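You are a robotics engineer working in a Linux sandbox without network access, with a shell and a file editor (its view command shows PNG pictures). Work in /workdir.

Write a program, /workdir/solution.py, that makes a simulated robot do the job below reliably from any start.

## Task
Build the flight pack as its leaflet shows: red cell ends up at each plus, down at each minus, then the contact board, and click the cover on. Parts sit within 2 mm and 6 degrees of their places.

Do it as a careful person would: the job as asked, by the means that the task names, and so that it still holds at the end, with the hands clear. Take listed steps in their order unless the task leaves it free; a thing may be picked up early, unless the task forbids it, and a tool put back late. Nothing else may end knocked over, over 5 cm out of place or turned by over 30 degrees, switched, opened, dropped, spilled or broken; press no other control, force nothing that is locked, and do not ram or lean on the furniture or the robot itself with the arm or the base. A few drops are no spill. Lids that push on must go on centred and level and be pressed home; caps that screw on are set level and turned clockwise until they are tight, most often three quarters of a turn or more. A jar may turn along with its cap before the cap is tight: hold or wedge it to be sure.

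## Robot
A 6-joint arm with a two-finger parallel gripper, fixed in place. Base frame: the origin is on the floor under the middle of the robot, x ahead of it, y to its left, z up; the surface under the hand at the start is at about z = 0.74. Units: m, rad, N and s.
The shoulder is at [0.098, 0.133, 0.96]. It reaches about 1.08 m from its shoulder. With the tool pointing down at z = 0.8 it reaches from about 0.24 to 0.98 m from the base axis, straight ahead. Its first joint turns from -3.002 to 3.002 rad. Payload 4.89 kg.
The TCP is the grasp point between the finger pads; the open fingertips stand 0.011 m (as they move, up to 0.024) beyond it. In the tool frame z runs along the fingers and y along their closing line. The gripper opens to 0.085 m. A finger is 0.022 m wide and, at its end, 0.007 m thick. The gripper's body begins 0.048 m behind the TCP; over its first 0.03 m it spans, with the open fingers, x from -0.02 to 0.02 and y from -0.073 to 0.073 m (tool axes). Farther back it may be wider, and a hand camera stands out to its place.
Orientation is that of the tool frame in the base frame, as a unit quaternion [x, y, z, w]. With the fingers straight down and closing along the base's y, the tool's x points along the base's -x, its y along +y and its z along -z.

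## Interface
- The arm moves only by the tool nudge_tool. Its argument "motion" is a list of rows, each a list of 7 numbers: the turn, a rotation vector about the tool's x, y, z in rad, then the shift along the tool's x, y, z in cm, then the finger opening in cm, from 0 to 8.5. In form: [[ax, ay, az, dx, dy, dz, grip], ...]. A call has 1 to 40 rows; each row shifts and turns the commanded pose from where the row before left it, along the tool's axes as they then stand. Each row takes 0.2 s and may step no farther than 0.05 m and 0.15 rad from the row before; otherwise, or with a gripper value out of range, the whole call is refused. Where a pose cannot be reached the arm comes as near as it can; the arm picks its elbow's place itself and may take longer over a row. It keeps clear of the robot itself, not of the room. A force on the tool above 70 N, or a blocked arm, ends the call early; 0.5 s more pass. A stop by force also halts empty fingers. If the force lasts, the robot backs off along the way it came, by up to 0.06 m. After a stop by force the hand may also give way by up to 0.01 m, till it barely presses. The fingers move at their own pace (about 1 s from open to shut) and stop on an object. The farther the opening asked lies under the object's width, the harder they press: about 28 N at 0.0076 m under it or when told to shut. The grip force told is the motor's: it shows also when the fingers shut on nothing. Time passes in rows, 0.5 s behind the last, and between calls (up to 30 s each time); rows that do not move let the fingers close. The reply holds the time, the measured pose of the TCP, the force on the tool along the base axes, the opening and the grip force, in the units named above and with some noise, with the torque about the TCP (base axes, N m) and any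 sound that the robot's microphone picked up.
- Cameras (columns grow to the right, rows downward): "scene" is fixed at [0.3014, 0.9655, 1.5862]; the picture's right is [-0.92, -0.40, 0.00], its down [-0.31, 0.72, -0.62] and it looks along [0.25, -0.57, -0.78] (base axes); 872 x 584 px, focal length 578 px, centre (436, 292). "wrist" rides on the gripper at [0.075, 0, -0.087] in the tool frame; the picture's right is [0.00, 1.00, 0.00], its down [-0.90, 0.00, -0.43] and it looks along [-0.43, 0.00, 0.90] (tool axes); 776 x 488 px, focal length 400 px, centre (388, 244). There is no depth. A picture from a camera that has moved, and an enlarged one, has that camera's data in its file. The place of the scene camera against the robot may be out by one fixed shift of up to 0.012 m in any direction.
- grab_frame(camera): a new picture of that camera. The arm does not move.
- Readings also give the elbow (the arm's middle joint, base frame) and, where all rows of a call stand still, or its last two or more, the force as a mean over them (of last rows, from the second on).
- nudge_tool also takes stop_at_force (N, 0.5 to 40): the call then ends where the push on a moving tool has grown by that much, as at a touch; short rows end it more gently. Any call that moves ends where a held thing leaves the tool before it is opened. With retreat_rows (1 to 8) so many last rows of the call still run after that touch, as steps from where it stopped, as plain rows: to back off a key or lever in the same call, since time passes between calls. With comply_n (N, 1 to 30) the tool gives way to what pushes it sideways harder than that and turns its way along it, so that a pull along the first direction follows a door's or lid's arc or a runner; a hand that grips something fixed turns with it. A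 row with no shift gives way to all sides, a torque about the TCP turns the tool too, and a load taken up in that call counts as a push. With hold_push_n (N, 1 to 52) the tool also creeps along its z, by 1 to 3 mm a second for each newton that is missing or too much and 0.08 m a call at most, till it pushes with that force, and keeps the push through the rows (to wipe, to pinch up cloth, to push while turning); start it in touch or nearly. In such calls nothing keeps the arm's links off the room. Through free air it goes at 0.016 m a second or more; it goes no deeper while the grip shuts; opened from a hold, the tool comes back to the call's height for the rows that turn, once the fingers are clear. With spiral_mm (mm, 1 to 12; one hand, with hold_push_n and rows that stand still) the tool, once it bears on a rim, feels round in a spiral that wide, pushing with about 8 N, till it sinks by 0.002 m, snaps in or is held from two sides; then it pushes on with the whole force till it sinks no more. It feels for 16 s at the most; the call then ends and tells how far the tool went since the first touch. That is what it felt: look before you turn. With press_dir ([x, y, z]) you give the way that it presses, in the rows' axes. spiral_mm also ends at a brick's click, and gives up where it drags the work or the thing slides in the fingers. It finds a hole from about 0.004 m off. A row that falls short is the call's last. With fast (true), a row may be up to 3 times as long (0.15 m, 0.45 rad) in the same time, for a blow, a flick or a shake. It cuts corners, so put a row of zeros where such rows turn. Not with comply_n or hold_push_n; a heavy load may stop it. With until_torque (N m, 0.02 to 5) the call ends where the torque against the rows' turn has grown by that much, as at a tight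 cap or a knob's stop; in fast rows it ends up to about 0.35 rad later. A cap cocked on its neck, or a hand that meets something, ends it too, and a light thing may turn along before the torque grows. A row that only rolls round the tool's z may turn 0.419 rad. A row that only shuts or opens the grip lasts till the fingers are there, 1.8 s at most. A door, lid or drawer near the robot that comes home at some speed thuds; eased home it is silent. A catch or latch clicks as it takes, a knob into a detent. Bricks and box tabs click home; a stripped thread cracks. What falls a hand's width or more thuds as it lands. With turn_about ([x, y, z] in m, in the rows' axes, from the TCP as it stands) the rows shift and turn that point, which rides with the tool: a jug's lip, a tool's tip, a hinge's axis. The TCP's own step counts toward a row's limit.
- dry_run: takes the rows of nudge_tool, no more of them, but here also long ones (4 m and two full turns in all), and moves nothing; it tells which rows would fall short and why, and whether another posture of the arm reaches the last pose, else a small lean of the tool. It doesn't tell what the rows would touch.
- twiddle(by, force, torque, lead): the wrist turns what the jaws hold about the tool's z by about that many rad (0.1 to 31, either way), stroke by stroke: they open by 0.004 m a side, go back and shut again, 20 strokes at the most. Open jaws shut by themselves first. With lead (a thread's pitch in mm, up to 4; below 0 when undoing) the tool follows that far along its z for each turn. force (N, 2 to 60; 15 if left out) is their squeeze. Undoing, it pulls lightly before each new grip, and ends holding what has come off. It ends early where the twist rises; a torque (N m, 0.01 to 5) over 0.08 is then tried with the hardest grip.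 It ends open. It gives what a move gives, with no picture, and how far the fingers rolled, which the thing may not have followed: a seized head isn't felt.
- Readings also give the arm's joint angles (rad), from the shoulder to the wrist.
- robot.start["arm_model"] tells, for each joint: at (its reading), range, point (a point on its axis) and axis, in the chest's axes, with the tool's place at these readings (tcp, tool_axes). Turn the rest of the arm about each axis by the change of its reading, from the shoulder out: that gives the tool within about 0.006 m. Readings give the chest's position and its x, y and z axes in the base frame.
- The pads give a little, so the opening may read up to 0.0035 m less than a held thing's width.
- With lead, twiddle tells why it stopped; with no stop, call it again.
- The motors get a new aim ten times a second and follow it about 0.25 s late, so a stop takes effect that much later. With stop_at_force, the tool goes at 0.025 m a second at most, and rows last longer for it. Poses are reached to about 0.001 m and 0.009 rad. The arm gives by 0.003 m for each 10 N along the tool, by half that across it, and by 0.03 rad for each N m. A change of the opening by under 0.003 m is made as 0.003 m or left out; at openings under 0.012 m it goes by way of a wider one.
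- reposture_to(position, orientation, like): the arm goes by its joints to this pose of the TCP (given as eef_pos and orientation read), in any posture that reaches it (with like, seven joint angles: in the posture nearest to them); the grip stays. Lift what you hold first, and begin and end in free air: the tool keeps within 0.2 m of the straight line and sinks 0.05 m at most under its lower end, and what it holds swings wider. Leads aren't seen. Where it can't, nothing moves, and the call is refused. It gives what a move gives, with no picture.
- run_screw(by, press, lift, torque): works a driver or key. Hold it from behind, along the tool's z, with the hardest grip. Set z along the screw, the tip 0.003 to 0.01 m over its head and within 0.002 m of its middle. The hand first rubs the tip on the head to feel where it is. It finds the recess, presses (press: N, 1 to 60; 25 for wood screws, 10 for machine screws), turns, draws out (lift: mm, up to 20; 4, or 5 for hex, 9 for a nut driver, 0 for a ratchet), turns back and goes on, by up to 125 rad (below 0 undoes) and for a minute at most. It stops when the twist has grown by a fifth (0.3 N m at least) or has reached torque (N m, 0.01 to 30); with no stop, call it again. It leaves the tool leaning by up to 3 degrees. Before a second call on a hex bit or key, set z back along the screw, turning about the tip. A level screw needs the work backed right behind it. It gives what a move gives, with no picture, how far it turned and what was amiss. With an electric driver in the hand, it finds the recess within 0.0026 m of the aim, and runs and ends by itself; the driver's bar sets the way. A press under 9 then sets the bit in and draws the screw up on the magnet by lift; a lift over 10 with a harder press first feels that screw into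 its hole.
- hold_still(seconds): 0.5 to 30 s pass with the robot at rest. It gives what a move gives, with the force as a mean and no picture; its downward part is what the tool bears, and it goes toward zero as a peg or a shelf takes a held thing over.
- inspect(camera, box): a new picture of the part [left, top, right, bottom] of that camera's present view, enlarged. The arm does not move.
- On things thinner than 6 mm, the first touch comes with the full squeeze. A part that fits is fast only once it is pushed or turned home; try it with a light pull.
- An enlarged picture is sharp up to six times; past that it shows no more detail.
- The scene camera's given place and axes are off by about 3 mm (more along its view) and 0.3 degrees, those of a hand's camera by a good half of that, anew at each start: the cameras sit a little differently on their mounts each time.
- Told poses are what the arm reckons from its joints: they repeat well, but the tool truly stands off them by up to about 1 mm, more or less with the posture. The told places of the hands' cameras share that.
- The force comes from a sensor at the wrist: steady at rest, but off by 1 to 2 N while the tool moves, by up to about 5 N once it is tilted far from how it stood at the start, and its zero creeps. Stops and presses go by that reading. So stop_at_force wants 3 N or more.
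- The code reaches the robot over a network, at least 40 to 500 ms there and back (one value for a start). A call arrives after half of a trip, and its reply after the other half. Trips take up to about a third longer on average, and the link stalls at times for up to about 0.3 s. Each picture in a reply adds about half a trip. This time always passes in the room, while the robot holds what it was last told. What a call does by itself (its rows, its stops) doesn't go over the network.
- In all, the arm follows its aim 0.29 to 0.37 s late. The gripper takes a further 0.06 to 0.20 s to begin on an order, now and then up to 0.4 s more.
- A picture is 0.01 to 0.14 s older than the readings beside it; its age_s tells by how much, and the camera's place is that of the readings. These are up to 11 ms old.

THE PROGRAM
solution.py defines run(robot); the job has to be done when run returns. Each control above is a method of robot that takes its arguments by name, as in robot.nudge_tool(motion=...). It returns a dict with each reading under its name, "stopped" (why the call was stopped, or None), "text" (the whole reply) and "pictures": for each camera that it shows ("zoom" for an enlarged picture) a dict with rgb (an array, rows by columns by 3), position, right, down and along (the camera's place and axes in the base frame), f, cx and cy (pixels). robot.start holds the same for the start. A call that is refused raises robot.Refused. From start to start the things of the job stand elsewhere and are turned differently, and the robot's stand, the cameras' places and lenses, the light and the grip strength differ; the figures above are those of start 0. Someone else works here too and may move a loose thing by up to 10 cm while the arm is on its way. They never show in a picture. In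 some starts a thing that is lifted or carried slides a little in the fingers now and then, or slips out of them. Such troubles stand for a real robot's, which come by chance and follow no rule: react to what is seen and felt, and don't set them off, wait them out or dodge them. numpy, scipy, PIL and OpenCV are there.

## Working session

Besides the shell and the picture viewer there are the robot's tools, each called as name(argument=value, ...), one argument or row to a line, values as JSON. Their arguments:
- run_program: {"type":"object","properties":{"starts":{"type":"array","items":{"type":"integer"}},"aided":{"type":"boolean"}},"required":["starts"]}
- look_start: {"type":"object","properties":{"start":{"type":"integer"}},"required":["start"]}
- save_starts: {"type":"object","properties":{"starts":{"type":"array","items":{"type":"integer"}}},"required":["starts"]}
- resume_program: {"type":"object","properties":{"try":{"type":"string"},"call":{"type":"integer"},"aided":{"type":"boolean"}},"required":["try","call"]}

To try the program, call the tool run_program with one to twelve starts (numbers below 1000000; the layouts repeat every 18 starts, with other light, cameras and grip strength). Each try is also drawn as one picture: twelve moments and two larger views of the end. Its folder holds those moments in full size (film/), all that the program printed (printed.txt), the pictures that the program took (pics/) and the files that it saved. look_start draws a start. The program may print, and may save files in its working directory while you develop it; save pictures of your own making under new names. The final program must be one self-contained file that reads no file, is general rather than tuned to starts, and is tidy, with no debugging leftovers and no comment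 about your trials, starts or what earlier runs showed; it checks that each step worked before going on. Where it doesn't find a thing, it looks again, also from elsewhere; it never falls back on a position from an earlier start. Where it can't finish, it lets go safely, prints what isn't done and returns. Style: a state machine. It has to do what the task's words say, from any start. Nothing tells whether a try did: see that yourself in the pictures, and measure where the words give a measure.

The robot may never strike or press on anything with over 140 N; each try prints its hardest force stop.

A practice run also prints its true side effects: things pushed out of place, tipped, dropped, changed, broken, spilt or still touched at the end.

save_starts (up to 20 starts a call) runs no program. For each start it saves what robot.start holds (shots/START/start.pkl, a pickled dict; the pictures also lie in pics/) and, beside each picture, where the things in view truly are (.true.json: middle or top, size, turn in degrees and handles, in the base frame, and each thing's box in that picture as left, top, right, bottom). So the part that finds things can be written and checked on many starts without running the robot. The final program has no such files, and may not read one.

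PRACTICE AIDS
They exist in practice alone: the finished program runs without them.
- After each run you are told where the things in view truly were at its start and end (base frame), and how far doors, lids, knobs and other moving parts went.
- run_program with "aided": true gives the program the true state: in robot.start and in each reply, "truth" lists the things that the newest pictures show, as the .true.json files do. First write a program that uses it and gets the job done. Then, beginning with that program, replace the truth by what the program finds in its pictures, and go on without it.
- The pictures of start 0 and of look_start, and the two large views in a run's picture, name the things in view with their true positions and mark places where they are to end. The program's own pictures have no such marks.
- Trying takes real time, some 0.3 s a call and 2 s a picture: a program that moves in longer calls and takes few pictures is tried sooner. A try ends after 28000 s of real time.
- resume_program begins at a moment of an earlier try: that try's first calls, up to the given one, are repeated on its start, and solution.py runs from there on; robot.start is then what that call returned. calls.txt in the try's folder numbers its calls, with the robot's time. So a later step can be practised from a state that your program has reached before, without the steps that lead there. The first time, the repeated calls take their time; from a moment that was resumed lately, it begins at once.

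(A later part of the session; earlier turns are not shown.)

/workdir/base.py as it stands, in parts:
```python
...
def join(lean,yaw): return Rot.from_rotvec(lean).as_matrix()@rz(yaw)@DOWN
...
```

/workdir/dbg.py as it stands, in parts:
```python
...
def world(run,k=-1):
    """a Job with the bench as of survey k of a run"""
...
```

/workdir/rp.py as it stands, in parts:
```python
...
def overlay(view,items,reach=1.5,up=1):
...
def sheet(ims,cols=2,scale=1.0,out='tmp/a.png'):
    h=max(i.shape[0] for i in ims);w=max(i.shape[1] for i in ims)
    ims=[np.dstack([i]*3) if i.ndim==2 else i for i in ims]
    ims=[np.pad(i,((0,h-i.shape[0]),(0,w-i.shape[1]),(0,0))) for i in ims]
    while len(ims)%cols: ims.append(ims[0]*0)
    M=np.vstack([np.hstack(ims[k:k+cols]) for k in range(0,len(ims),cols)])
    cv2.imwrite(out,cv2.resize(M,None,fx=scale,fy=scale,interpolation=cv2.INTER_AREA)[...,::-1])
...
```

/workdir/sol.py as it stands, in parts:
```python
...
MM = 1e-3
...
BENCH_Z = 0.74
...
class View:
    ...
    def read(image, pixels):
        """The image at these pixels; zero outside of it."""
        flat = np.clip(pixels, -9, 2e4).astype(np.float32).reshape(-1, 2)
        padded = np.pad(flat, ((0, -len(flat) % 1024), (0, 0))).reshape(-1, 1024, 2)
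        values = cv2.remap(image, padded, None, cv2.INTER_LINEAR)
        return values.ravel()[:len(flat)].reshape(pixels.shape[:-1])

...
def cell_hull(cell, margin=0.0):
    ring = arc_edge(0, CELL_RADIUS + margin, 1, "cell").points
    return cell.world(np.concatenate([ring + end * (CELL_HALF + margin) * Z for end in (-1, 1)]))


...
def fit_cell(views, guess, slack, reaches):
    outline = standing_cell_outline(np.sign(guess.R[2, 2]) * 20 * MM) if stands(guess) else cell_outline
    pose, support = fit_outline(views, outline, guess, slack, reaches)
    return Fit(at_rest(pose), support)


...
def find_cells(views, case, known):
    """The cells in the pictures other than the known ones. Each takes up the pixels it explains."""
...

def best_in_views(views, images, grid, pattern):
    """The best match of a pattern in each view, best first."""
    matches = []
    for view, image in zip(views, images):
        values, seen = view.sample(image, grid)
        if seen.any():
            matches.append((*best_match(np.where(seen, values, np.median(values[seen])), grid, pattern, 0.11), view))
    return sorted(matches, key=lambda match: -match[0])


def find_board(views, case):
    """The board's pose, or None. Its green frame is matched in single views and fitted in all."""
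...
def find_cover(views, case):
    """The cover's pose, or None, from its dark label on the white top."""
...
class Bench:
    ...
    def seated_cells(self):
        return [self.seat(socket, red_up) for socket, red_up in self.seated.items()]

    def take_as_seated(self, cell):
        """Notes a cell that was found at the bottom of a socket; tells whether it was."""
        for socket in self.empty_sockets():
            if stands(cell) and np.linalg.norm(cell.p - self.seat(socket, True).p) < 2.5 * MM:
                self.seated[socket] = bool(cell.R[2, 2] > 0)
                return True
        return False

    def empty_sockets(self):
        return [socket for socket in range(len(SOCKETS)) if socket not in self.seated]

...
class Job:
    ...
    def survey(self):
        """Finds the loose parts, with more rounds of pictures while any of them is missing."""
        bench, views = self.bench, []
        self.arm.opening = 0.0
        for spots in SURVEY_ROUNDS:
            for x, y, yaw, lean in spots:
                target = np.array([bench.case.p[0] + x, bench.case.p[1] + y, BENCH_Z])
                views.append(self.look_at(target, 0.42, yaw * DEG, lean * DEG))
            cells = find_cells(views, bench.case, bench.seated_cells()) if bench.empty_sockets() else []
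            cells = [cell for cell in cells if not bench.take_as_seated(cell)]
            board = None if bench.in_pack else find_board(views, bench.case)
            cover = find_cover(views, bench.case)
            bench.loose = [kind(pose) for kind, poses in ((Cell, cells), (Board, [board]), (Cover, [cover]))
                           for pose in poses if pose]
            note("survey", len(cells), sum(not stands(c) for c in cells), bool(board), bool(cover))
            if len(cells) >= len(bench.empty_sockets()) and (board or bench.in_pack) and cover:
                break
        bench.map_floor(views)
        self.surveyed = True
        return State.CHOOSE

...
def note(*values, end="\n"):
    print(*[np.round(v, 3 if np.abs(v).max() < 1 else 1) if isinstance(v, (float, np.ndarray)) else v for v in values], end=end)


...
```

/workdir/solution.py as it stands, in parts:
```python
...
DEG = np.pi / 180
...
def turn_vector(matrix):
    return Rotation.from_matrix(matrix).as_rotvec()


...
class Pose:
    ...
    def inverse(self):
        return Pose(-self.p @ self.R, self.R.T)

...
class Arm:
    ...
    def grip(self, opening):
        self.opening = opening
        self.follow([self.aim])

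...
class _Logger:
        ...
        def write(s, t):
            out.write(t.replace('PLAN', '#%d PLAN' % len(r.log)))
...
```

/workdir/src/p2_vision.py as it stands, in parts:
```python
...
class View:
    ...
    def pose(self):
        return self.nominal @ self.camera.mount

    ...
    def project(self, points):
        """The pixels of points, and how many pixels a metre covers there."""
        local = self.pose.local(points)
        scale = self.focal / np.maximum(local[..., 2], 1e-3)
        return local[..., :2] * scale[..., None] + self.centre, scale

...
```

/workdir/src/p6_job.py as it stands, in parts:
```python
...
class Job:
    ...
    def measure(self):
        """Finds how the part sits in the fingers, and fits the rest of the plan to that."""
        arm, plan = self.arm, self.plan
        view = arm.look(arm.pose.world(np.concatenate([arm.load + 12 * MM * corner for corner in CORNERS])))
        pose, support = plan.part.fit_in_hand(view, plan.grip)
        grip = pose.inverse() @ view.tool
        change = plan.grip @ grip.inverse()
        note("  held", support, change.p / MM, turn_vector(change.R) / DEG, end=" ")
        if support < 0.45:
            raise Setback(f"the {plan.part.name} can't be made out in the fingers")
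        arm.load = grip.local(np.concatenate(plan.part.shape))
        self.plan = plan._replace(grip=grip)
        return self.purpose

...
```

```bash
cd /workdir && cat /tmp/bash_jobs.1000/e36abc189686/stdout /tmp/bash_jobs.1000/e36abc189686/stderr; grep -h "^survey" runs/0{15,16,17,19,24}*/notes.txt | awk '$2>12' ; python3 - <<'E'
from dbg import *
job,views=world('024_start2004',0)
truth=[t for v in views for t in v.truth if 'lithium' in t['name']]
for p in job.bench.loose:
    if isinstance(p,Cell) and min(np.linalg.norm(p.pose.p-t['centre']) for t in truth)>.01:
        print(p.pose.p,p.pose.R[:,2],fit_cell(views,p.pose,[1,1,1,1,1,0],[4,3]).support)
        ims=[]
        for v in views:
            px=v.project(p.pose.p)[0].astype(int)
            if (px>0).all() and (px<v.size).all():
                im=np.pad(overlay(v,[(cell_outline,p.pose)],3,3),((200,200),(200,200),(0,0))); ims.append(im[3*px[1]:3*px[1]+400,3*px[0]:3*px[0]+400])
        sheet(ims,3,1)
E
```

```text
313 support [0.16 0.49 0.54 0.56 0.56 0.58 0.6  0.63] 0.831 rms [0.45 0.79 0.63] largest [2.1 2.1 2.2 3. ] vs logged [0. 0. 0. 0.]
46 surveys; odd: [('024_start2004', 0, 13, np.float64(283.1), 0, False)]
313 support [0.18 0.52 0.55 0.56 0.57 0.58 0.6  0.6 ] 0.829 rms [0.45 0.77 0.63] largest [2.  2.1 2.1 2.2] vs logged [0.8 0.9 1.  2.3]
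46 surveys; odd: [('024_start2004', 0, 13, np.float64(283.1), 0, False)]
2106 1734 polarity wrong 0
full: lowest filled [('start110', 155, 5, np.float64(0.7)), ('start102', 146, 0, np.float64(0.73)), ('start31', 63, 0, np.float64(0.73)), ('start109', 156, 1, np.float64(0.74)), ('start113', 274, 10, np.float64(0.75)), ('start108', 240, 1, np.float64(0.76))] highest rim 0.5625
empty: lowest rim [('start109', 268, 11, np.float64(0.56)), ('start113', 101, 5, np.float64(0.56)), ('start116', 300, 11, np.float64(0.56)), ('start102', 77, 8, np.float64(0.62)), ('start102', 175, 11, np.float64(0.62)), ('start103', 221, 11, np.float64(0.62)), ('start106', 203, 11, np.float64(0.62)), ('start110', 168, 11, np.float64(0.62))] highest filled [0.0, 0.0, 0.0, 0.0, 0.0]
survey 13 1 True True
survey 13 1 True True
[0.97802064 0.50177319 0.85473842] [ 0.71670372  0.64598317 -0.26275754] 0.5064935064935064
```

View /workdir/tmp/a.png

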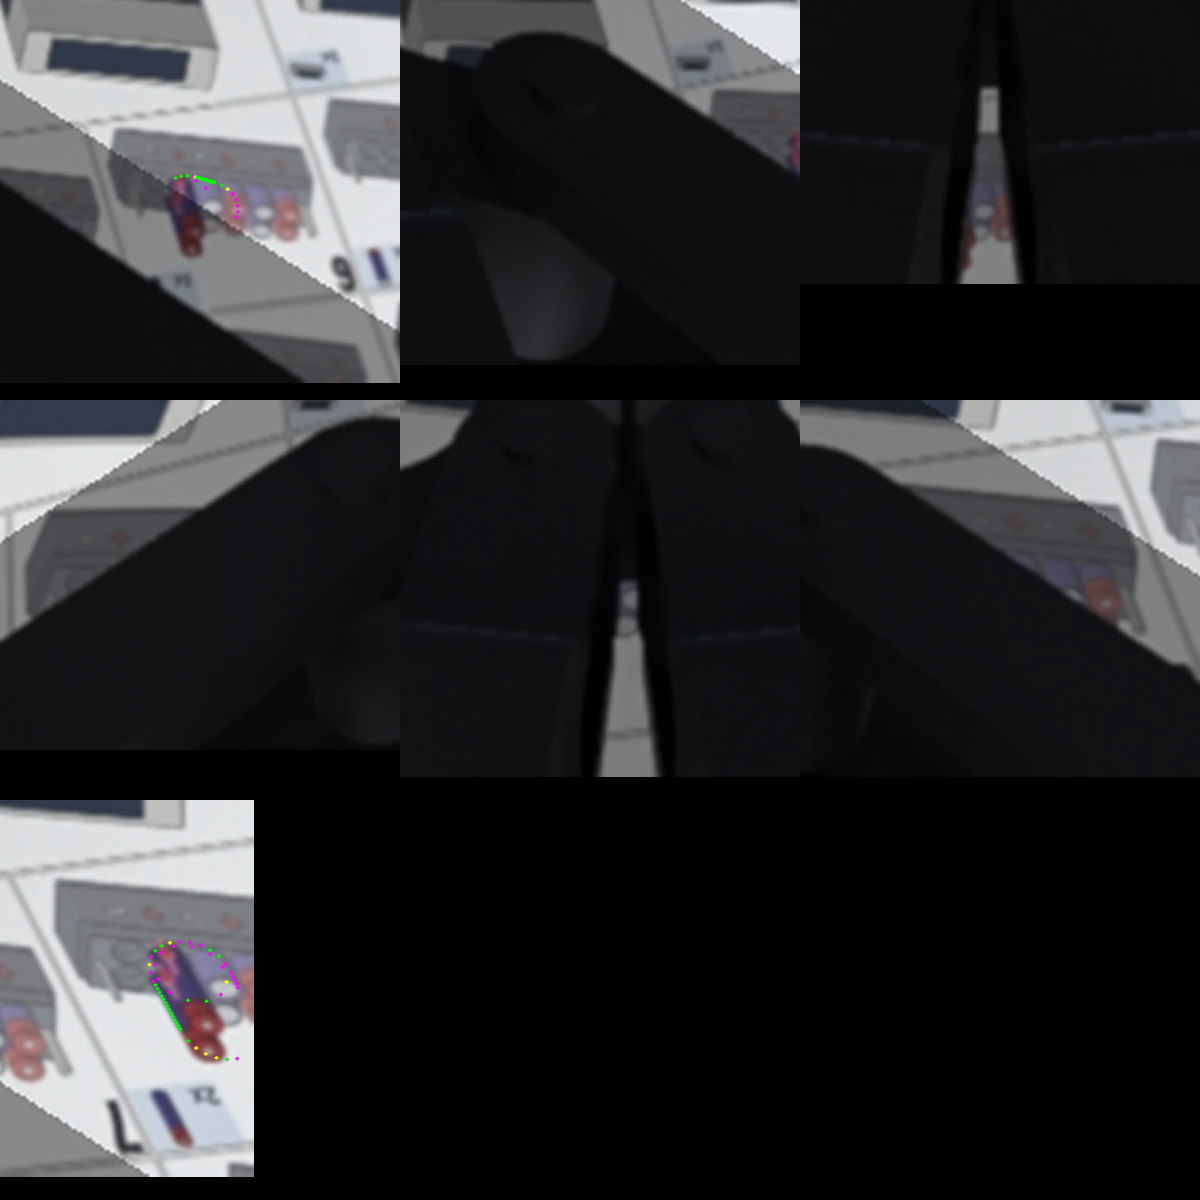

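```bash
cd /workdir && python3 - <<'E'
def sub(f,a,b):
    s=open(f).read(); assert s.count(a)==1,(f,a,s.count(a)); open(f,'w').write(s.replace(a,b))
F='src/p3_find.py'; J='src/p6_job.py'
sub(F,'''def best_in_views(''','''def is_borne(cell, tall_things):
    """Whether a cell is low down or by something tall that can bear it, unlike those drawn on the leaflet."""
    return (cell_hull(cell)[:, 2].min() < BENCH_Z + 30 * MM
            or any(np.linalg.norm((cell.p - pose.p)[:2]) < 0.11 for pose in tall_things if pose))


def best_in_views(''')
sub(J,'''            cells = find_cells(views, bench.case, bench.seated_cells()) if bench.empty_sockets() else []
            cells = [cell for cell in cells if not bench.take_as_seated(cell)]
            board = None if bench.in_pack else find_board(views, bench.case)
            cover = find_cover(views, bench.case)
''','''            board = None if bench.in_pack else find_board(views, bench.case)
            cover = find_cover(views, bench.case)
            cells = find_cells(views, bench.case, bench.seated_cells()) if bench.empty_sockets() else []
            cells = [cell for cell in cells if is_borne(cell, [bench.case, cover]) and not bench.take_as_seated(cell)]
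''')
E
cat > build.py <<'E'
import glob,sys,re
s=''.join(open(f).read() for f in sorted(glob.glob('/workdir/src/p*.py'))).rstrip()+'\n'
open('/workdir/sol.py','w').write(s)
if len(sys.argv)==1:
    s=re.sub(r'def note\(.*\n.*\n\n\n','',s)
    s=''.join(l for l in s.splitlines(True) if not re.search(r'(^\s+|: )note\(',l))
for a in sys.argv[1:]:
    if a!='lib': s+='\n\n'+open('/workdir/src/%s.py'%a).read()
if 'lib' not in sys.argv: open('/workdir/solution.py','w').write(s)
E
python3 build.py; wc -l solution.py; grep -n "note(" solution.py; awk 'length>120' solution.py; python3 -m pyflakes solution.py 2>&1 | head; python3 - <<'E'
import re,ast,collections
s=open('/workdir/solution.py').read(); t=ast.parse(s)
names=collections.Counter(re.findall(r'[A-Za-z_]\w*',s))
print('used once:',[n.name for n in ast.walk(t) if isinstance(n,(ast.FunctionDef,ast.ClassDef)) and names[n.name]==1 and n.name.upper() not in s],
 [x.id for n in ast.walk(t) if isinstance(n,ast.Assign) for tg in n.targets for x in ast.walk(tg) if isinstance(x,ast.Name) and names[x.id]==1])
for f in ast.walk(t):
    if isinstance(f,ast.FunctionDef):
        st={x.id for x in ast.walk(f) if isinstance(x,ast.Name) and isinstance(x.ctx,ast.Store)}|{a.arg for a in f.args.args}
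        ld={x.id for x in ast.walk(f) if isinstance(x,ast.Name) and isinstance(x.ctx,ast.Load)}
        if st-ld-{'_','self'}: print(f.name,st-ld-{'_','self'})
E
sed -n '/^State = /,$p' solution.py | sed -n '48,150p'
```

```text
1665 solution.py
python3.13: No module named pyflakes
used once: ['__matmul__'] []
rests {'spot'}
width_along {'closing'}
measure {'change'}
    def run(self):
        state = State.FIND_CASE
        while state is not State.DONE:
            try:
                state = getattr(self, state.name.lower())()
            except (Setback, self.robot.Refused, ValueError, cv2.error) as trouble:
                print(f"{state.name}: {trouble}")
                self.setbacks += 1
                state = State.RECOVER

    # ------------------------------------------------------------------------ helpers

    def travel(self, target):
        if target is None or not self.arm.travel(target):
            raise Setback(f"the hand did not get there ({self.arm.stopped or 'out of reach'})")

    def look_at(self, target, distance, yaw=0.0, lean=0.0, around=None):
        self.travel(viewpoint(target, distance, yaw, lean) or viewpoint(target, distance, 0.0, lean))
        return self.arm.look(around)

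    def look_at_pack(self, distance, yaw=0.0, lean=0.0):
        case = self.bench.case
        return self.look_at(case.p, distance, yaw, lean, box_corners(case, 0, np.array([108, 45, 45]) * MM))

    def gap_fits(self):
        return abs(self.arm.gap - self.plan.width) < 5 * MM

    def still_held(self):
        if not self.gap_fits():
            raise Setback(f"the {self.plan.part.name} is not in the fingers")

    def let_go(self, play=RELEASE_PLAY):
        self.arm.grip(min(FULL_OPENING, self.arm.gap + play))
        self.holding = False
        self.arm.load = np.zeros((0, 3))

    def usual_tool(self):
        """The tool over the case, closing across it, with the camera towards the last sockets."""
        return self.bench.case @ Pose(R=tool_axes(-Y, -Z))

    def wanted(self):
        """The kind of part that goes in next, and for a cell its socket."""
        empty = self.bench.empty_sockets()
        return (Cell, empty[0]) if empty else (Cover if self.bench.in_pack else Board, None)

    def height_over_goal(self):
        return (self.arm.pose @ self.plan.grip.inverse()).p[2] - self.plan.goal.p[2]

    def hover(self, height, point):
        """Brings a point of the held part exactly over its goal, at a height above it."""
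        arm, plan = self.arm, self.plan
        tool = plan.goal @ plan.grip
        arrived = arm.travel(arm.raised(tool)) and arm.align(tool.shifted(height * Z), plan.grip.local(point), FEEL)
        self.still_held()
        if not arrived:
            raise Setback(f"the {plan.part.name} did not get over its place")

    def bring_down(self, height, entry):
        """Lowers the held part to a height over its goal. If it catches above entry, it feels for the way in."""
        self.arm.lower(self.height_over_goal() - height, TOUCH)
        self.still_held()
        if self.height_over_goal() > entry:
            self.arm.press(FEEL, spiral_mm=4)
            self.still_held()
            if self.height_over_goal() > entry:
                raise Setback(f"the {self.plan.part.name} did not go into its place")
            self.arm.move(self.arm.pose.shifted(MM * Z))

    # ------------------------------------------------------------------------ finding the pack

    def search_views(self):
        yield View(self.robot.start["pictures"]["scene"], Camera())
        for x, y in ((0.6, 0.35), (0.55, 0.0), (0.5, 0.6), (0.55, -0.35), (0.75, 0.3), (0.4, 0.25)):
            pose = viewpoint(np.array([x, y, BENCH_Z]), 0.45, 0.0)
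            if pose and self.arm.travel(pose):
                yield View(self.robot.grab_frame(camera="wrist")["pictures"]["wrist"], Camera())
                yield View(self.robot.grab_frame(camera="scene")["pictures"]["scene"], Camera())

    def find_case(self):
        self.arm.opening = 0.0
        self.bench = None
        for view in self.search:
            case = match_case(view)
            if case:
                self.bench = Bench(case)
                return State.CALIBRATE
        print("The case was not found.")
        return State.FINISH

    def calibrate(self):
        """Measures the case and the wrist camera's mount together, and reads the marks."""
        bench, outline = self.bench, case_outline(range(len(SOCKETS)))
        views = [self.look_at_pack(0.24)]
        bench.case = match_case(views[0])
        if bench.case is None:
            return State.FIND_CASE
        views += [self.look_at_pack(0.17, yaw * DEG) for yaw in (90, -90)]
        bench.case, support = fit_outline(views, outline, bench.case, [5, 5, 0, 0, 0, 3, 1.5, 1.5, 2.5, .3, .3, .3],
                                          [6, 4, 2, 1, 1], self.arm.camera)
        for yaw, lean in ((0, 30), (-40, 35), (40, 35)):
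            case = by_marks(self.look_at_pack(0.22, yaw * DEG, lean * DEG), bench.case)
            if case and support > 0.5:
                bench.case, bench.measured = case, True
```

```bash
cd /workdir && python3 - <<'E'
def sub(f,a,b):
    s=open(f).read(); assert s.count(a)==1,(f,a,s.count(a)); open(f,'w').write(s.replace(a,b))
sub('src/p6_job.py','''        change = plan.grip @ grip.inverse()
        note("  held", support, change.p / MM, turn_vector(change.R) / DEG, end=" ")
''','''        note("  held", support, (plan.grip @ grip.inverse()).p / MM, turn_vector((plan.grip @ grip.inverse()).R) / DEG, end=" ")
''')
E
python3 build.py; python3 -c "import ast;ast.parse(open('/workdir/solution.py').read())"; grep -n -i -E "note|debug|truth|open\(|trial|start [0-9]" solution.py; md5sum solution.py; cp solution.py tmp/final_v1.py; head -5 runs/024_start2005/calls.txt | cut -c1-200
```

```text
1066:        """Notes a cell that was found at the bottom of a socket; tells whether it was."""
1395:        """Notes whether a socket holds a cell, and which way up; tells whether the picture shows it."""
a4536c51ed0f61a67e45b84b0c61dab4  solution.py
1 3.9 s nudge_tool
2 3.9 s inspect
3 9.2 s nudge_tool
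4 9.3 s inspect
5 15.5 s nudge_tool
```

run_program(
  starts=[5040,5041,5042,5043,5044,5045,5046,5047,5048],
)

```text
start 5040: the program ran to its end; ended at 555 s after 281 calls; force stops 0; side effects: none; picture: runs/025_start5040/film.png
truly, at the start (base frame, m): purple lithium cell middle [0.532, 0.769, 0.775], turned 100.0 degrees; purple lithium cell middle [0.445, 0.129, 0.775], turned 6.0 degrees; purple lithium cell middle [0.463, 0.599, 0.781], turned -7.0 degrees; purple lithium cell middle [0.457, 0.545, 0.781], turned -7.0 degrees; purple lithium cell middle [0.541, 0.664, 0.781], turned 172.0 degrees; purple lithium cell middle [0.686, 0.619, 0.775], turned 20.0 degrees; purple lithium cell middle [0.51, 0.251, 0.781], turned 0.0 degrees; purple lithium cell middle [0.564, 0.251, 0.781], turned 0.0 degrees; purple lithium cell middle [0.479, 0.466, 0.775], turned -96.0 degrees; purple lithium cell middle [0.638, 0.254, 0.775], turned -154.0 degrees; purple lithium cell middle [0.51, 0.143, 0.781], turned 0.0 degrees; purple lithium cell middle [0.564, 0.143, 0.781], turned 0.0 degrees; green contact board middle [0.704, 0.486, 0.764], turned 116.0 degrees; pack cover middle [0.706, 0.271, 0.767], turned -87.0 degrees; green cell stand middle [0.537, 0.197, 0.752], turned -90.0 degrees; cell case middle [0.597, 0.41, 0.782], turned -90.0 degrees
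truly, at the end (base frame, m): pack cover middle [0.597, 0.41, 0.807], turned -90.0 degrees; cell case middle [0.597, 0.41, 0.782], turned -90.0 degrees; contact board rest middle [0.704, 0.515, 0.748], turned -90.0 degrees; flight pack leaflet middle [0.902, 0.446, 0.873], turned -92.0 degrees; white cell stand middle [0.49, 0.596, 0.752], turned -97.0 degrees; green cell stand middle [0.537, 0.197, 0.752], turned -90.0 degrees; green signal plug middle [0.761, 0.062, 0.746], turned -90.0 degrees; green signal lead middle [0.652, 0.04, 0.743]
CARRY: the cell is not in the fingers
CARRY: the contact board is not in the fingers
The pack is built.

start 5041: the program ran to its end; ended at 521 s after 239 calls; force stops 0; side effects: none; picture: runs/025_start5041/film.png
truly, at the start (base frame, m): purple lithium cell middle [0.436, 0.603, 0.775], turned 58.0 degrees; purple lithium cell middle [0.451, 0.185, 0.775], turned 177.0 degrees; purple lithium cell middle [0.542, 0.655, 0.781], turned -10.0 degrees; purple lithium cell middle [0.532, 0.602, 0.781], turned -10.0 degrees; purple lithium cell middle [0.579, 0.716, 0.781], turned 112.0 degrees; purple lithium cell middle [0.652, 0.652, 0.753], turned -115.0 degrees; purple lithium cell middle [0.51, 0.251, 0.781], turned 0.0 degrees; purple lithium cell middle [0.564, 0.251, 0.781], turned 0.0 degrees; purple lithium cell middle [0.511, 0.514, 0.775], turned -21.0 degrees; purple lithium cell middle [0.532, 0.311, 0.775], turned 132.0 degrees; purple lithium cell middle [0.51, 0.143, 0.781], turned 0.0 degrees; purple lithium cell middle [0.564, 0.143, 0.781], turned 0.0 degrees; green contact board middle [0.724, 0.533, 0.759], turned 82.0 degrees; pack cover middle [0.696, 0.231, 0.767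], turned -98.0 degrees
truly, at the end (base frame, m): pack cover middle [0.597, 0.41, 0.807], turned -90.0 degrees; cell case middle [0.597, 0.41, 0.782], turned -90.0 degrees; contact board rest middle [0.687, 0.562, 0.748], turned -94.0 degrees; flight pack leaflet middle [0.91, 0.485, 0.873], turned -99.0 degrees; green cell stand middle [0.537, 0.197, 0.752], turned -90.0 degrees; white cell stand middle [0.568, 0.65, 0.752], turned -100.0 degrees; green signal plug middle [0.761, 0.062, 0.746], turned -90.0 degrees; green signal lead middle [0.652, 0.04, 0.743]
The pack is built.

start 5042: the program ran to its end; ended at 475 s after 220 calls; force stops 0; side effects: none; picture: runs/025_start5042/film.png
truly, at the start (base frame, m): purple lithium cell middle [0.57, 0.745, 0.775], turned 68.0 degrees; purple lithium cell middle [0.562, 0.239, 0.775], turned -103.0 degrees; purple lithium cell middle [0.556, 0.578, 0.781], turned -7.0 degrees; purple lithium cell middle [0.549, 0.524, 0.781], turned -7.0 degrees; purple lithium cell middle [0.699, 0.608, 0.775], turned -66.0 degrees; purple lithium cell middle [0.609, 0.571, 0.781], turned -7.0 degrees; purple lithium cell middle [0.61, 0.251, 0.781], turned 0.0 degrees; purple lithium cell middle [0.664, 0.251, 0.781], turned 0.0 degrees; purple lithium cell middle [0.587, 0.447, 0.775], turned -92.0 degrees; purple lithium cell middle [0.745, 0.227, 0.775], turned 157.0 degrees; purple lithium cell middle [0.61, 0.143, 0.781], turned 0.0 degrees; purple lithium cell middle [0.664, 0.143, 0.781], turned 0.0 degrees; green contact board middle [0.83, 0.542, 0.764], turned 94.0 degrees; pack cover middle [0.834, 0.226, 0.767], turned -90.0 degrees; cell case middle [0.697, 0.41, 0.782],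 turned -90.0 degrees; green cell stand middle [0.637, 0.197, 0.752], turned -90.0 degrees
truly, at the end (base frame, m): pack cover middle [0.698, 0.41, 0.807], turned -90.0 degrees; cell case middle [0.698, 0.41, 0.782], turned -90.0 degrees; contact board rest middle [0.813, 0.518, 0.748], turned -64.0 degrees; white cell stand middle [0.582, 0.575, 0.752], turned -97.0 degrees; green cell stand middle [0.637, 0.197, 0.752], turned -90.0 degrees; flight pack leaflet middle [1.037, 0.408, 0.873], turned -95.0 degrees; green signal plug middle [0.861, 0.062, 0.746], turned -90.0 degrees; green signal lead middle [0.752, 0.04, 0.743]
The pack is built.

start 5043: the program ran to its end; ended at 566 s after 273 calls; force stops 0; side effects: none; picture: runs/025_start5043/film.png
truly, at the start (base frame, m): purple lithium cell middle [0.526, 0.642, 0.781], turned 88.0 degrees; purple lithium cell middle [0.487, 0.205, 0.775], turned 128.0 degrees; purple lithium cell middle [0.505, 0.561, 0.781], turned 13.0 degrees; purple lithium cell middle [0.517, 0.509, 0.781], turned 13.0 degrees; purple lithium cell middle [0.587, 0.683, 0.775], turned 67.0 degrees; purple lithium cell middle [0.696, 0.624, 0.775], turned 95.0 degrees; purple lithium cell middle [0.569, 0.162, 0.781], turned -3.0 degrees; purple lithium cell middle [0.623, 0.159, 0.781], turned -3.0 degrees; purple lithium cell middle [0.583, 0.543, 0.781], turned 163.0 degrees; purple lithium cell middle [0.621, 0.105, 0.781], turned -3.0 degrees; purple lithium cell middle [0.564, 0.054, 0.781], turned -3.0 degrees; purple lithium cell middle [0.618, 0.051, 0.781], turned -3.0 degrees; green contact board middle [0.77, 0.485, 0.764], turned -87.0 degrees; pack cover middle [0.742, 0.18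, 0.767], turned -95.0 degrees
truly, at the end (base frame, m): pack cover middle [0.648, 0.36, 0.807], turned -90.0 degrees; cell case middle [0.648, 0.36, 0.782], turned -90.0 degrees; contact board rest middle [0.77, 0.485, 0.748], turned -87.0 degrees; flight pack leaflet middle [0.97, 0.283, 0.873], turned -106.0 degrees; white cell stand middle [0.532, 0.567, 0.752], turned -77.0 degrees; green cell stand middle [0.594, 0.107, 0.752], turned -93.0 degrees; green signal plug middle [0.811, 0.012, 0.746], turned -90.0 degrees; green signal lead middle [0.702, -0.01, 0.743]
LOOK_CLOSELY: something has come to stand near the contact board
GRASP: the fingers met something on the way to the cover
The pack is built.

start 5044: the program ran to its end; ended at 596 s after 278 calls; force stops 0; side effects: none; picture: runs/025_start5044/film.png
truly, at the start (base frame, m): purple lithium cell middle [0.514, 0.472, 0.775], turned -28.0 degrees; purple lithium cell middle [0.546, 0.202, 0.775], turned -135.0 degrees; purple lithium cell middle [0.572, 0.48, 0.781], turned 0.0 degrees; purple lithium cell middle [0.571, 0.426, 0.781], turned 0.0 degrees; purple lithium cell middle [0.749, 0.578, 0.775], turned -145.0 degrees; purple lithium cell middle [0.626, 0.479, 0.781], turned 0.0 degrees; purple lithium cell middle [0.65, 0.159, 0.781], turned 5.0 degrees; purple lithium cell middle [0.704, 0.165, 0.781], turned 5.0 degrees; purple lithium cell middle [0.778, 0.504, 0.775], turned -146.0 degrees; purple lithium cell middle [0.686, 0.124, 0.781], turned 136.0 degrees; purple lithium cell middle [0.66, 0.052, 0.781], turned 5.0 degrees; purple lithium cell middle [0.714, 0.057, 0.781], turned 5.0 degrees; green contact board middle [0.885, 0.339,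 0.764], turned -92.0 degrees; pack cover middle [0.808, 0.145, 0.767], turned -92.0 degrees; white cell stand middle [0.599, 0.48, 0.752], turned -90.0 degrees; cell case middle [0.697, 0.31, 0.782], turned -90.0 degrees
truly, at the end (base frame, m): pack cover middle [0.697, 0.31, 0.807], turned -90.0 degrees; cell case middle [0.697, 0.31, 0.782], turned -90.0 degrees; contact board rest middle [0.864, 0.381, 0.748], turned -69.0 degrees; green cell stand middle [0.682, 0.108, 0.752], turned -85.0 degrees; white cell stand middle [0.599, 0.48, 0.752], turned -90.0 degrees; flight pack leaflet middle [1.031, 0.215, 0.873], turned -91.0 degrees; green signal plug middle [0.861, -0.038, 0.746], turned -90.0 degrees; green signal lead middle [0.752, -0.06, 0.743]
CARRY: the cell is not in the fingers
CARRY: the cell is not in the fingers
The pack is built.

start 5045: the program ran to its end; ended at 545 s after 254 calls; force stops 0; side effects: none; picture: runs/025_start5045/film.png
truly, at the start (base frame, m): purple lithium cell middle [0.523, 0.741, 0.75], turned -159.0 degrees; purple lithium cell middle [0.5, 0.193, 0.775], turned 98.0 degrees; purple lithium cell middle [0.53, 0.624, 0.781], turned -19.0 degrees; purple lithium cell middle [0.513, 0.573, 0.781], turned -19.0 degrees; purple lithium cell middle [0.544, 0.756, 0.775], turned 3.0 degrees; purple lithium cell middle [0.66, 0.717, 0.775], turned -172.0 degrees; purple lithium cell middle [0.56, 0.251, 0.781], turned 0.0 degrees; purple lithium cell middle [0.614, 0.251, 0.781], turned 0.0 degrees; purple lithium cell middle [0.679, 0.591, 0.775], turned -23.0 degrees; purple lithium cell middle [0.67, 0.155, 0.775], turned 2.0 degrees; purple lithium cell middle [0.56, 0.143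, 0.781], turned 0.0 degrees; purple lithium cell middle [0.614, 0.143, 0.781], turned 0.0 degrees; green contact board middle [0.772, 0.581, 0.764], turned 81.0 degrees; pack cover middle [0.749, 0.366, 0.767], turned 75.0 degrees; green cell stand middle [0.587, 0.197, 0.752], turned -90.0 degrees; cell case middle [0.647, 0.41, 0.782], turned -90.0 degrees
truly, at the end (base frame, m): pack cover middle [0.648, 0.41, 0.807], turned -90.0 degrees; cell case middle [0.648, 0.41, 0.782], turned -90.0 degrees; contact board rest middle [0.75, 0.57, 0.748], turned -95.0 degrees; green cell stand middle [0.587, 0.197, 0.752], turned -90.0 degrees; white cell stand middle [0.556, 0.616, 0.752], turned -109.0 degrees; flight pack leaflet middle [0.981, 0.422, 0.873], turned -82.0 degrees; green signal plug middle [0.811, 0.062, 0.746], turned -90.0 degrees; green signal lead middle [0.702, 0.04, 0.743]
The pack is built.

start 5046: the program ran to its end; ended at 461 s after 225 calls; force stops 0; side effects: none; picture: runs/025_start5046/film.png
truly, at the start (base frame, m): purple lithium cell middle [0.589, 0.704, 0.775], turned 96.0 degrees; purple lithium cell middle [0.499, 0.323, 0.775], turned 95.0 degrees; purple lithium cell middle [0.501, 0.511, 0.781], turned -7.0 degrees; purple lithium cell middle [0.494, 0.457, 0.781], turned -7.0 degrees; purple lithium cell middle [0.768, 0.674, 0.775], turned -35.0 degrees; purple lithium cell middle [0.622, 0.648, 0.775], turned 28.0 degrees; purple lithium cell middle [0.55, 0.225, 0.781], turned 3.0 degrees; purple lithium cell middle [0.604, 0.228, 0.781], turned 3.0 degrees; purple lithium cell middle [0.617, 0.588, 0.775], turned -158.0 degrees; purple lithium cell middle [0.705, 0.14, 0.775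], turned 11.0 degrees; purple lithium cell middle [0.555, 0.117, 0.781], turned 3.0 degrees; purple lithium cell middle [0.609, 0.12, 0.781], turned 3.0 degrees; green contact board middle [0.811, 0.492, 0.761], turned -91.0 degrees; pack cover middle [0.782, 0.288, 0.767], turned -79.0 degrees; white cell stand middle [0.527, 0.507, 0.752], turned -97.0 degrees
truly, at the end (base frame, m): pack cover middle [0.647, 0.41, 0.807], turned -90.0 degrees; cell case middle [0.647, 0.41, 0.782], turned -90.0 degrees; contact board rest middle [0.77, 0.502, 0.748], turned -79.0 degrees; white cell stand middle [0.527, 0.507, 0.752], turned -97.0 degrees; green cell stand middle [0.579, 0.173, 0.752], turned -87.0 degrees; flight pack leaflet middle [0.993, 0.449, 0.873], turned -79.0 degrees; green signal plug middle [0.811, 0.062, 0.746], turned -90.0 degrees; green signal lead middle [0.702, 0.04, 0.743]
The pack is built.

start 5047: the program ran to its end; ended at 671 s after 322 calls; force stops 0; side effects: none; picture: runs/025_start5047/film.png
truly, at the start (base frame, m): purple lithium cell middle [0.658, 0.644, 0.751], turned -71.0 degrees; purple lithium cell middle [0.558, 0.034, 0.775], turned 125.0 degrees; purple lithium cell middle [0.47, 0.562, 0.781], turned 10.0 degrees; purple lithium cell middle [0.48, 0.508, 0.781], turned 10.0 degrees; purple lithium cell middle [0.644, 0.609, 0.775], turned 3.0 degrees; purple lithium cell middle [0.573, 0.626, 0.75], turned -89.0 degrees; purple lithium cell middle [0.469, 0.275, 0.781], turned 2.0 degrees; purple lithium cell middle [0.523, 0.277, 0.781], turned 2.0 degrees; purple lithium cell middle [0.601, 0.52, 0.775], turned 148.0 degrees; purple lithium cell middle [0.525, 0.223, 0.781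], turned 2.0 degrees; purple lithium cell middle [0.473, 0.167, 0.781], turned 2.0 degrees; purple lithium cell middle [0.527, 0.169, 0.781], turned 2.0 degrees; green contact board middle [0.707, 0.438, 0.764], turned 84.0 degrees; pack cover middle [0.697, 0.202, 0.767], turned -87.0 degrees; green cell stand middle [0.498, 0.222, 0.752], turned -88.0 degrees; cell case middle [0.597, 0.36, 0.782], turned -90.0 degrees
truly, at the end (base frame, m): pack cover middle [0.598, 0.36, 0.807], turned -90.0 degrees; cell case middle [0.598, 0.36, 0.782], turned -90.0 degrees; contact board rest middle [0.678, 0.482, 0.748], turned -88.0 degrees; green cell stand middle [0.498, 0.222, 0.752], turned -88.0 degrees; flight pack leaflet middle [0.881, 0.471, 0.873], turned -91.0 degrees; white cell stand middle [0.497, 0.566, 0.752], turned -80.0 degrees; green signal plug middle [0.761, 0.012, 0.746], turned -90.0 degrees; green signal lead middle [0.652, -0.01, 0.743]
CARRY: the cell is not in the fingers
CARRY: the cell is not in the fingers
CARRY: the contact board is not in the fingers
The pack is built.

start 5048: the program ran to its end; ended at 684 s after 257 calls; force stops 0; side effects: none; picture: runs/025_start5048/film.png
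truly, at the start (base frame, m): purple lithium cell middle [0.432, 0.607, 0.775], turned 43.0 degrees; purple lithium cell middle [0.379, 0.019, 0.775], turned -136.0 degrees; purple lithium cell middle [0.417, 0.447, 0.781], turned 15.0 degrees; purple lithium cell middle [0.43, 0.395, 0.781], turned 15.0 degrees; purple lithium cell middle [0.689, 0.509, 0.775], turned 140.0 degrees; purple lithium cell middle [0.586, 0.486, 0.775], turned 153.0 degrees; purple lithium cell middle [0.46, 0.101, 0.781], turned 0.0 degrees; purple lithium cell middle [0.514, 0.101, 0.781], turned 0.0 degrees; purple lithium cell middle [0.547, 0.381, 0.775], turned -31.0 degrees; purple lithium cell middle [0.573, 0.085, 0.775], turned -153.0 degrees; purple lithium cell middle [0.46, -0.007, 0.781], turned 0.0 degrees; purple lithium cell middle [0.514, -0.007, 0.781], turned 0.0 degrees; green contact board middle [0.651, 0.382, 0.764], turned 83.0 degrees; pack cover middle [0.65, 0.081, 0.767], turned -81.0 degrees; cell case middle [0.547, 0.26, 0.782], turned -90.0 degrees; green cell stand middle [0.487, 0.047, 0.752], turned -90.0 degrees
truly, at the end (base frame, m): purple lithium cell middle [0.559, 0.271, 0.779], turned 40.0 degrees; purple lithium cell middle [0.559, 0.247, 0.779], turned 8.0 degrees; purple lithium cell middle [0.559, 0.296, 0.779], turned 8.0 degrees; purple lithium cell middle [0.535, 0.272, 0.779], turned 142.0 degrees; purple lithium cell middle [0.535, 0.223, 0.779], turned 58.0 degrees; purple lithium cell middle [0.535, 0.247, 0.779], turned 0.0 degrees; purple lithium cell middle [0.534, 0.296, 0.779], turned 0.0 degrees; purple lithium cell middle [0.535, 0.321, 0.779], turned -33.0 degrees; purple lithium cell middle [0.559, 0.321, 0.779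], turned -146.0 degrees; purple lithium cell middle [0.46, -0.007, 0.781], turned 0.0 degrees; purple lithium cell middle [0.514, -0.007, 0.781], turned 0.0 degrees; green contact board middle [0.651, 0.382, 0.764], turned 83.0 degrees; pack cover middle [0.65, 0.081, 0.767], turned -81.0 degrees; green signal plug middle [0.711, -0.088, 0.746], turned -90.0 degrees; green signal lead middle [0.602, -0.11, 0.743]; green signal plug middle [0.711, -0.132, 0.746], turned -90.0 degrees
CARRY: the cell is not in the fingers
CARRY: the cell is not in the fingers
No cell was found that the hand can take.
Not done: 3 of the cells, the contact board, the cover.
```

View /workdir/runs/025_start5048/film.png

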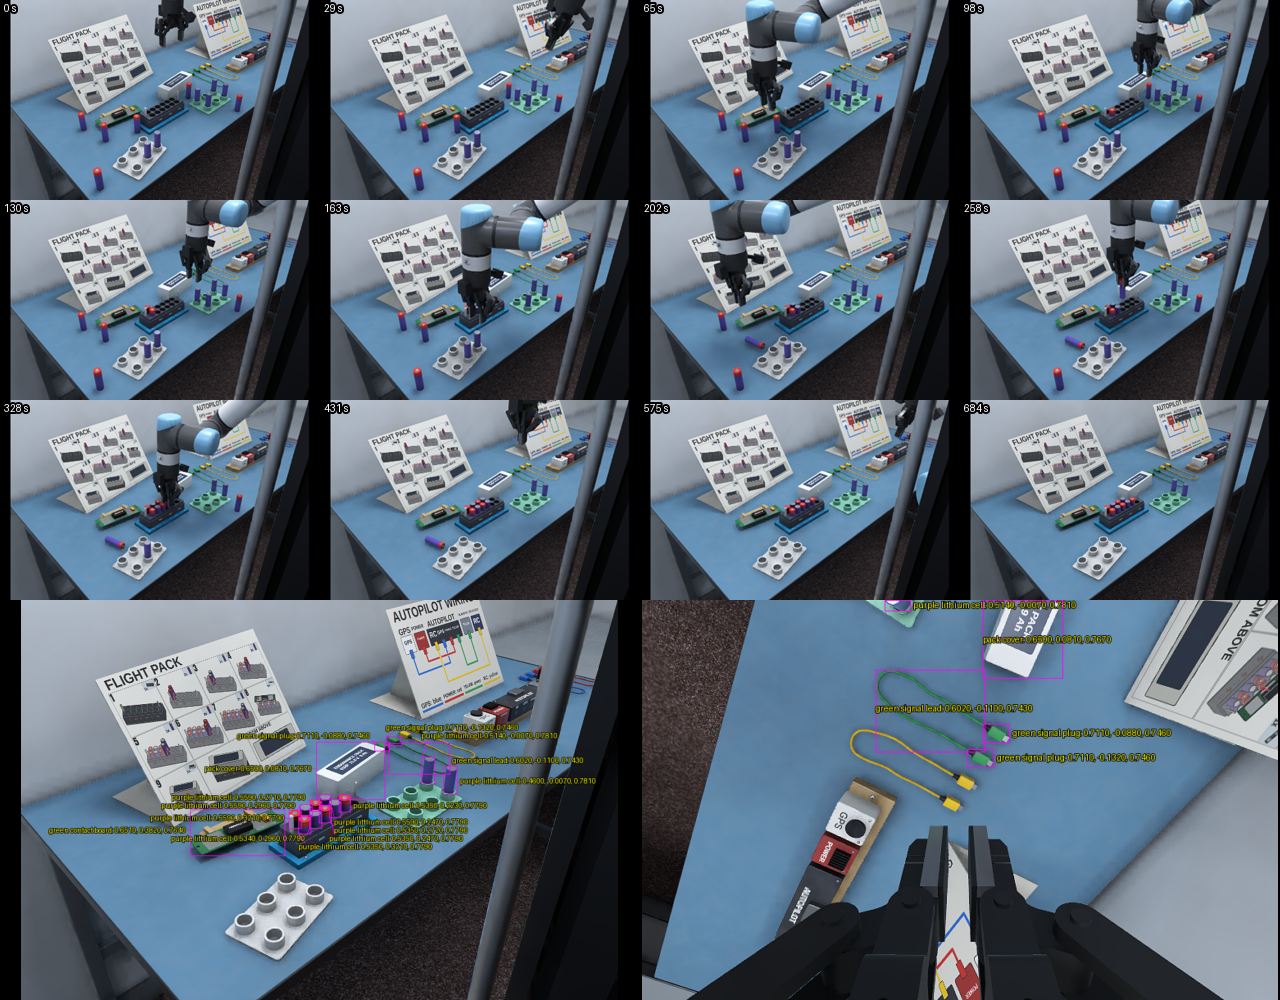

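```bash
cd /workdir; ls runs/025_start5048/pics | tail -42 | tr '\n' ' '; ls runs/025_start5048; tail -75 runs/025_start5048/calls.txt | awk '{printf "%s:%s ", $1, substr($4,1,2)}'
```

```text
247_wrist.json 247_wrist.png 252_zoom.json 252_zoom.png 260_zoom.json 260_zoom.png 263_wrist.json 263_wrist.png 265_wrist.json 265_wrist.png 267_wrist.json 267_wrist.png 269_wrist.json 269_wrist.png 271_wrist.json 271_wrist.png 273_wrist.json 273_wrist.png 275_wrist.json 275_wrist.png 277_wrist.json 277_wrist.png 280_wrist.json 280_wrist.png 282_wrist.json 282_wrist.png 284_wrist.json 284_wrist.png 286_wrist.json 286_wrist.png 288_wrist.json 288_wrist.png 291_wrist.json 291_wrist.png 293_wrist.json 293_wrist.png 295_wrist.json 295_wrist.png 297_wrist.json 297_wrist.png 299_wrist.json 299_wrist.png calls.txt
film
film.png
pics
printed.txt
solution.py
183:gr 184:nu 185:gr 186:nu 187:gr 188:nu 189:gr 190:nu 191:gr 192:nu 193:gr 194:nu 195:gr 196:nu 197:gr 198:nu 199:gr 200:nu 201:gr 202:nu 203:gr 204:nu 205:gr 206:nu 207:gr 208:nu 209:nu 210:nu 211:nu 212:in 213:nu 214:nu 215:nu 216:nu 217:nu 218:nu 219:in 220:nu 221:gr 222:nu 223:gr 224:nu 225:gr 226:nu 227:gr 228:nu 229:gr 230:nu 231:gr 232:nu 233:gr 234:nu 235:gr 236:nu 237:gr 238:nu 239:gr 240:nu 241:gr 242:nu 243:gr 244:nu 245:gr 246:nu 247:gr 248:nu 249:gr 250:nu 251:gr 252:nu 253:gr 254:nu 255:gr 256:nu 257:nu 
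```

```bash
cd /workdir && ls runs/025_start5048/film | tr '\n' ' '; sed -n '150,172p' runs/025_start5048/calls.txt | tr '\n' ';'; python3 - <<'E'
import cv2,glob,json,numpy as np
fs=sorted(glob.glob('runs/025_start5048/pics/*wrist.png'))[-18:]
ims=[cv2.resize(cv2.imread(f),None,fx=.5,fy=.5,interpolation=cv2.INTER_AREA) for f in [fs[i] for i in (0,1,2,3,8,10,12,14,16)]]
cv2.imwrite('tmp/a.png',np.vstack([np.hstack(ims[k:k+3]) for k in (0,3,6)]))
E
```

```text
00_0s.png 01_29s.png 02_65s.png 03_98s.png 04_130s.png 05_163s.png 06_202s.png 07_258s.png 08_328s.png 09_431s.png 10_575s.png 11_684s.png 150 346.1 s nudge_tool;151 349.4 s nudge_tool;152 349.6 s inspect;153 351.5 s nudge_tool;154 354.4 s nudge_tool;155 356.6 s nudge_tool;156 358.1 s nudge_tool;157 362.1 s nudge_tool;158 362.4 s inspect;159 366.2 s nudge_tool;160 366.5 s grab_frame;161 372.2 s nudge_tool;162 376.4 s nudge_tool;163 378.3 s nudge_tool;164 380.2 s nudge_tool;165 381.5 s nudge_tool;166 388.2 s nudge_tool;167 388.5 s inspect;168 392.9 s nudge_tool;169 393.1 s grab_frame;170 396.0 s nudge_tool;171 396.3 s grab_frame;172 399.0 s nudge_tool;
```

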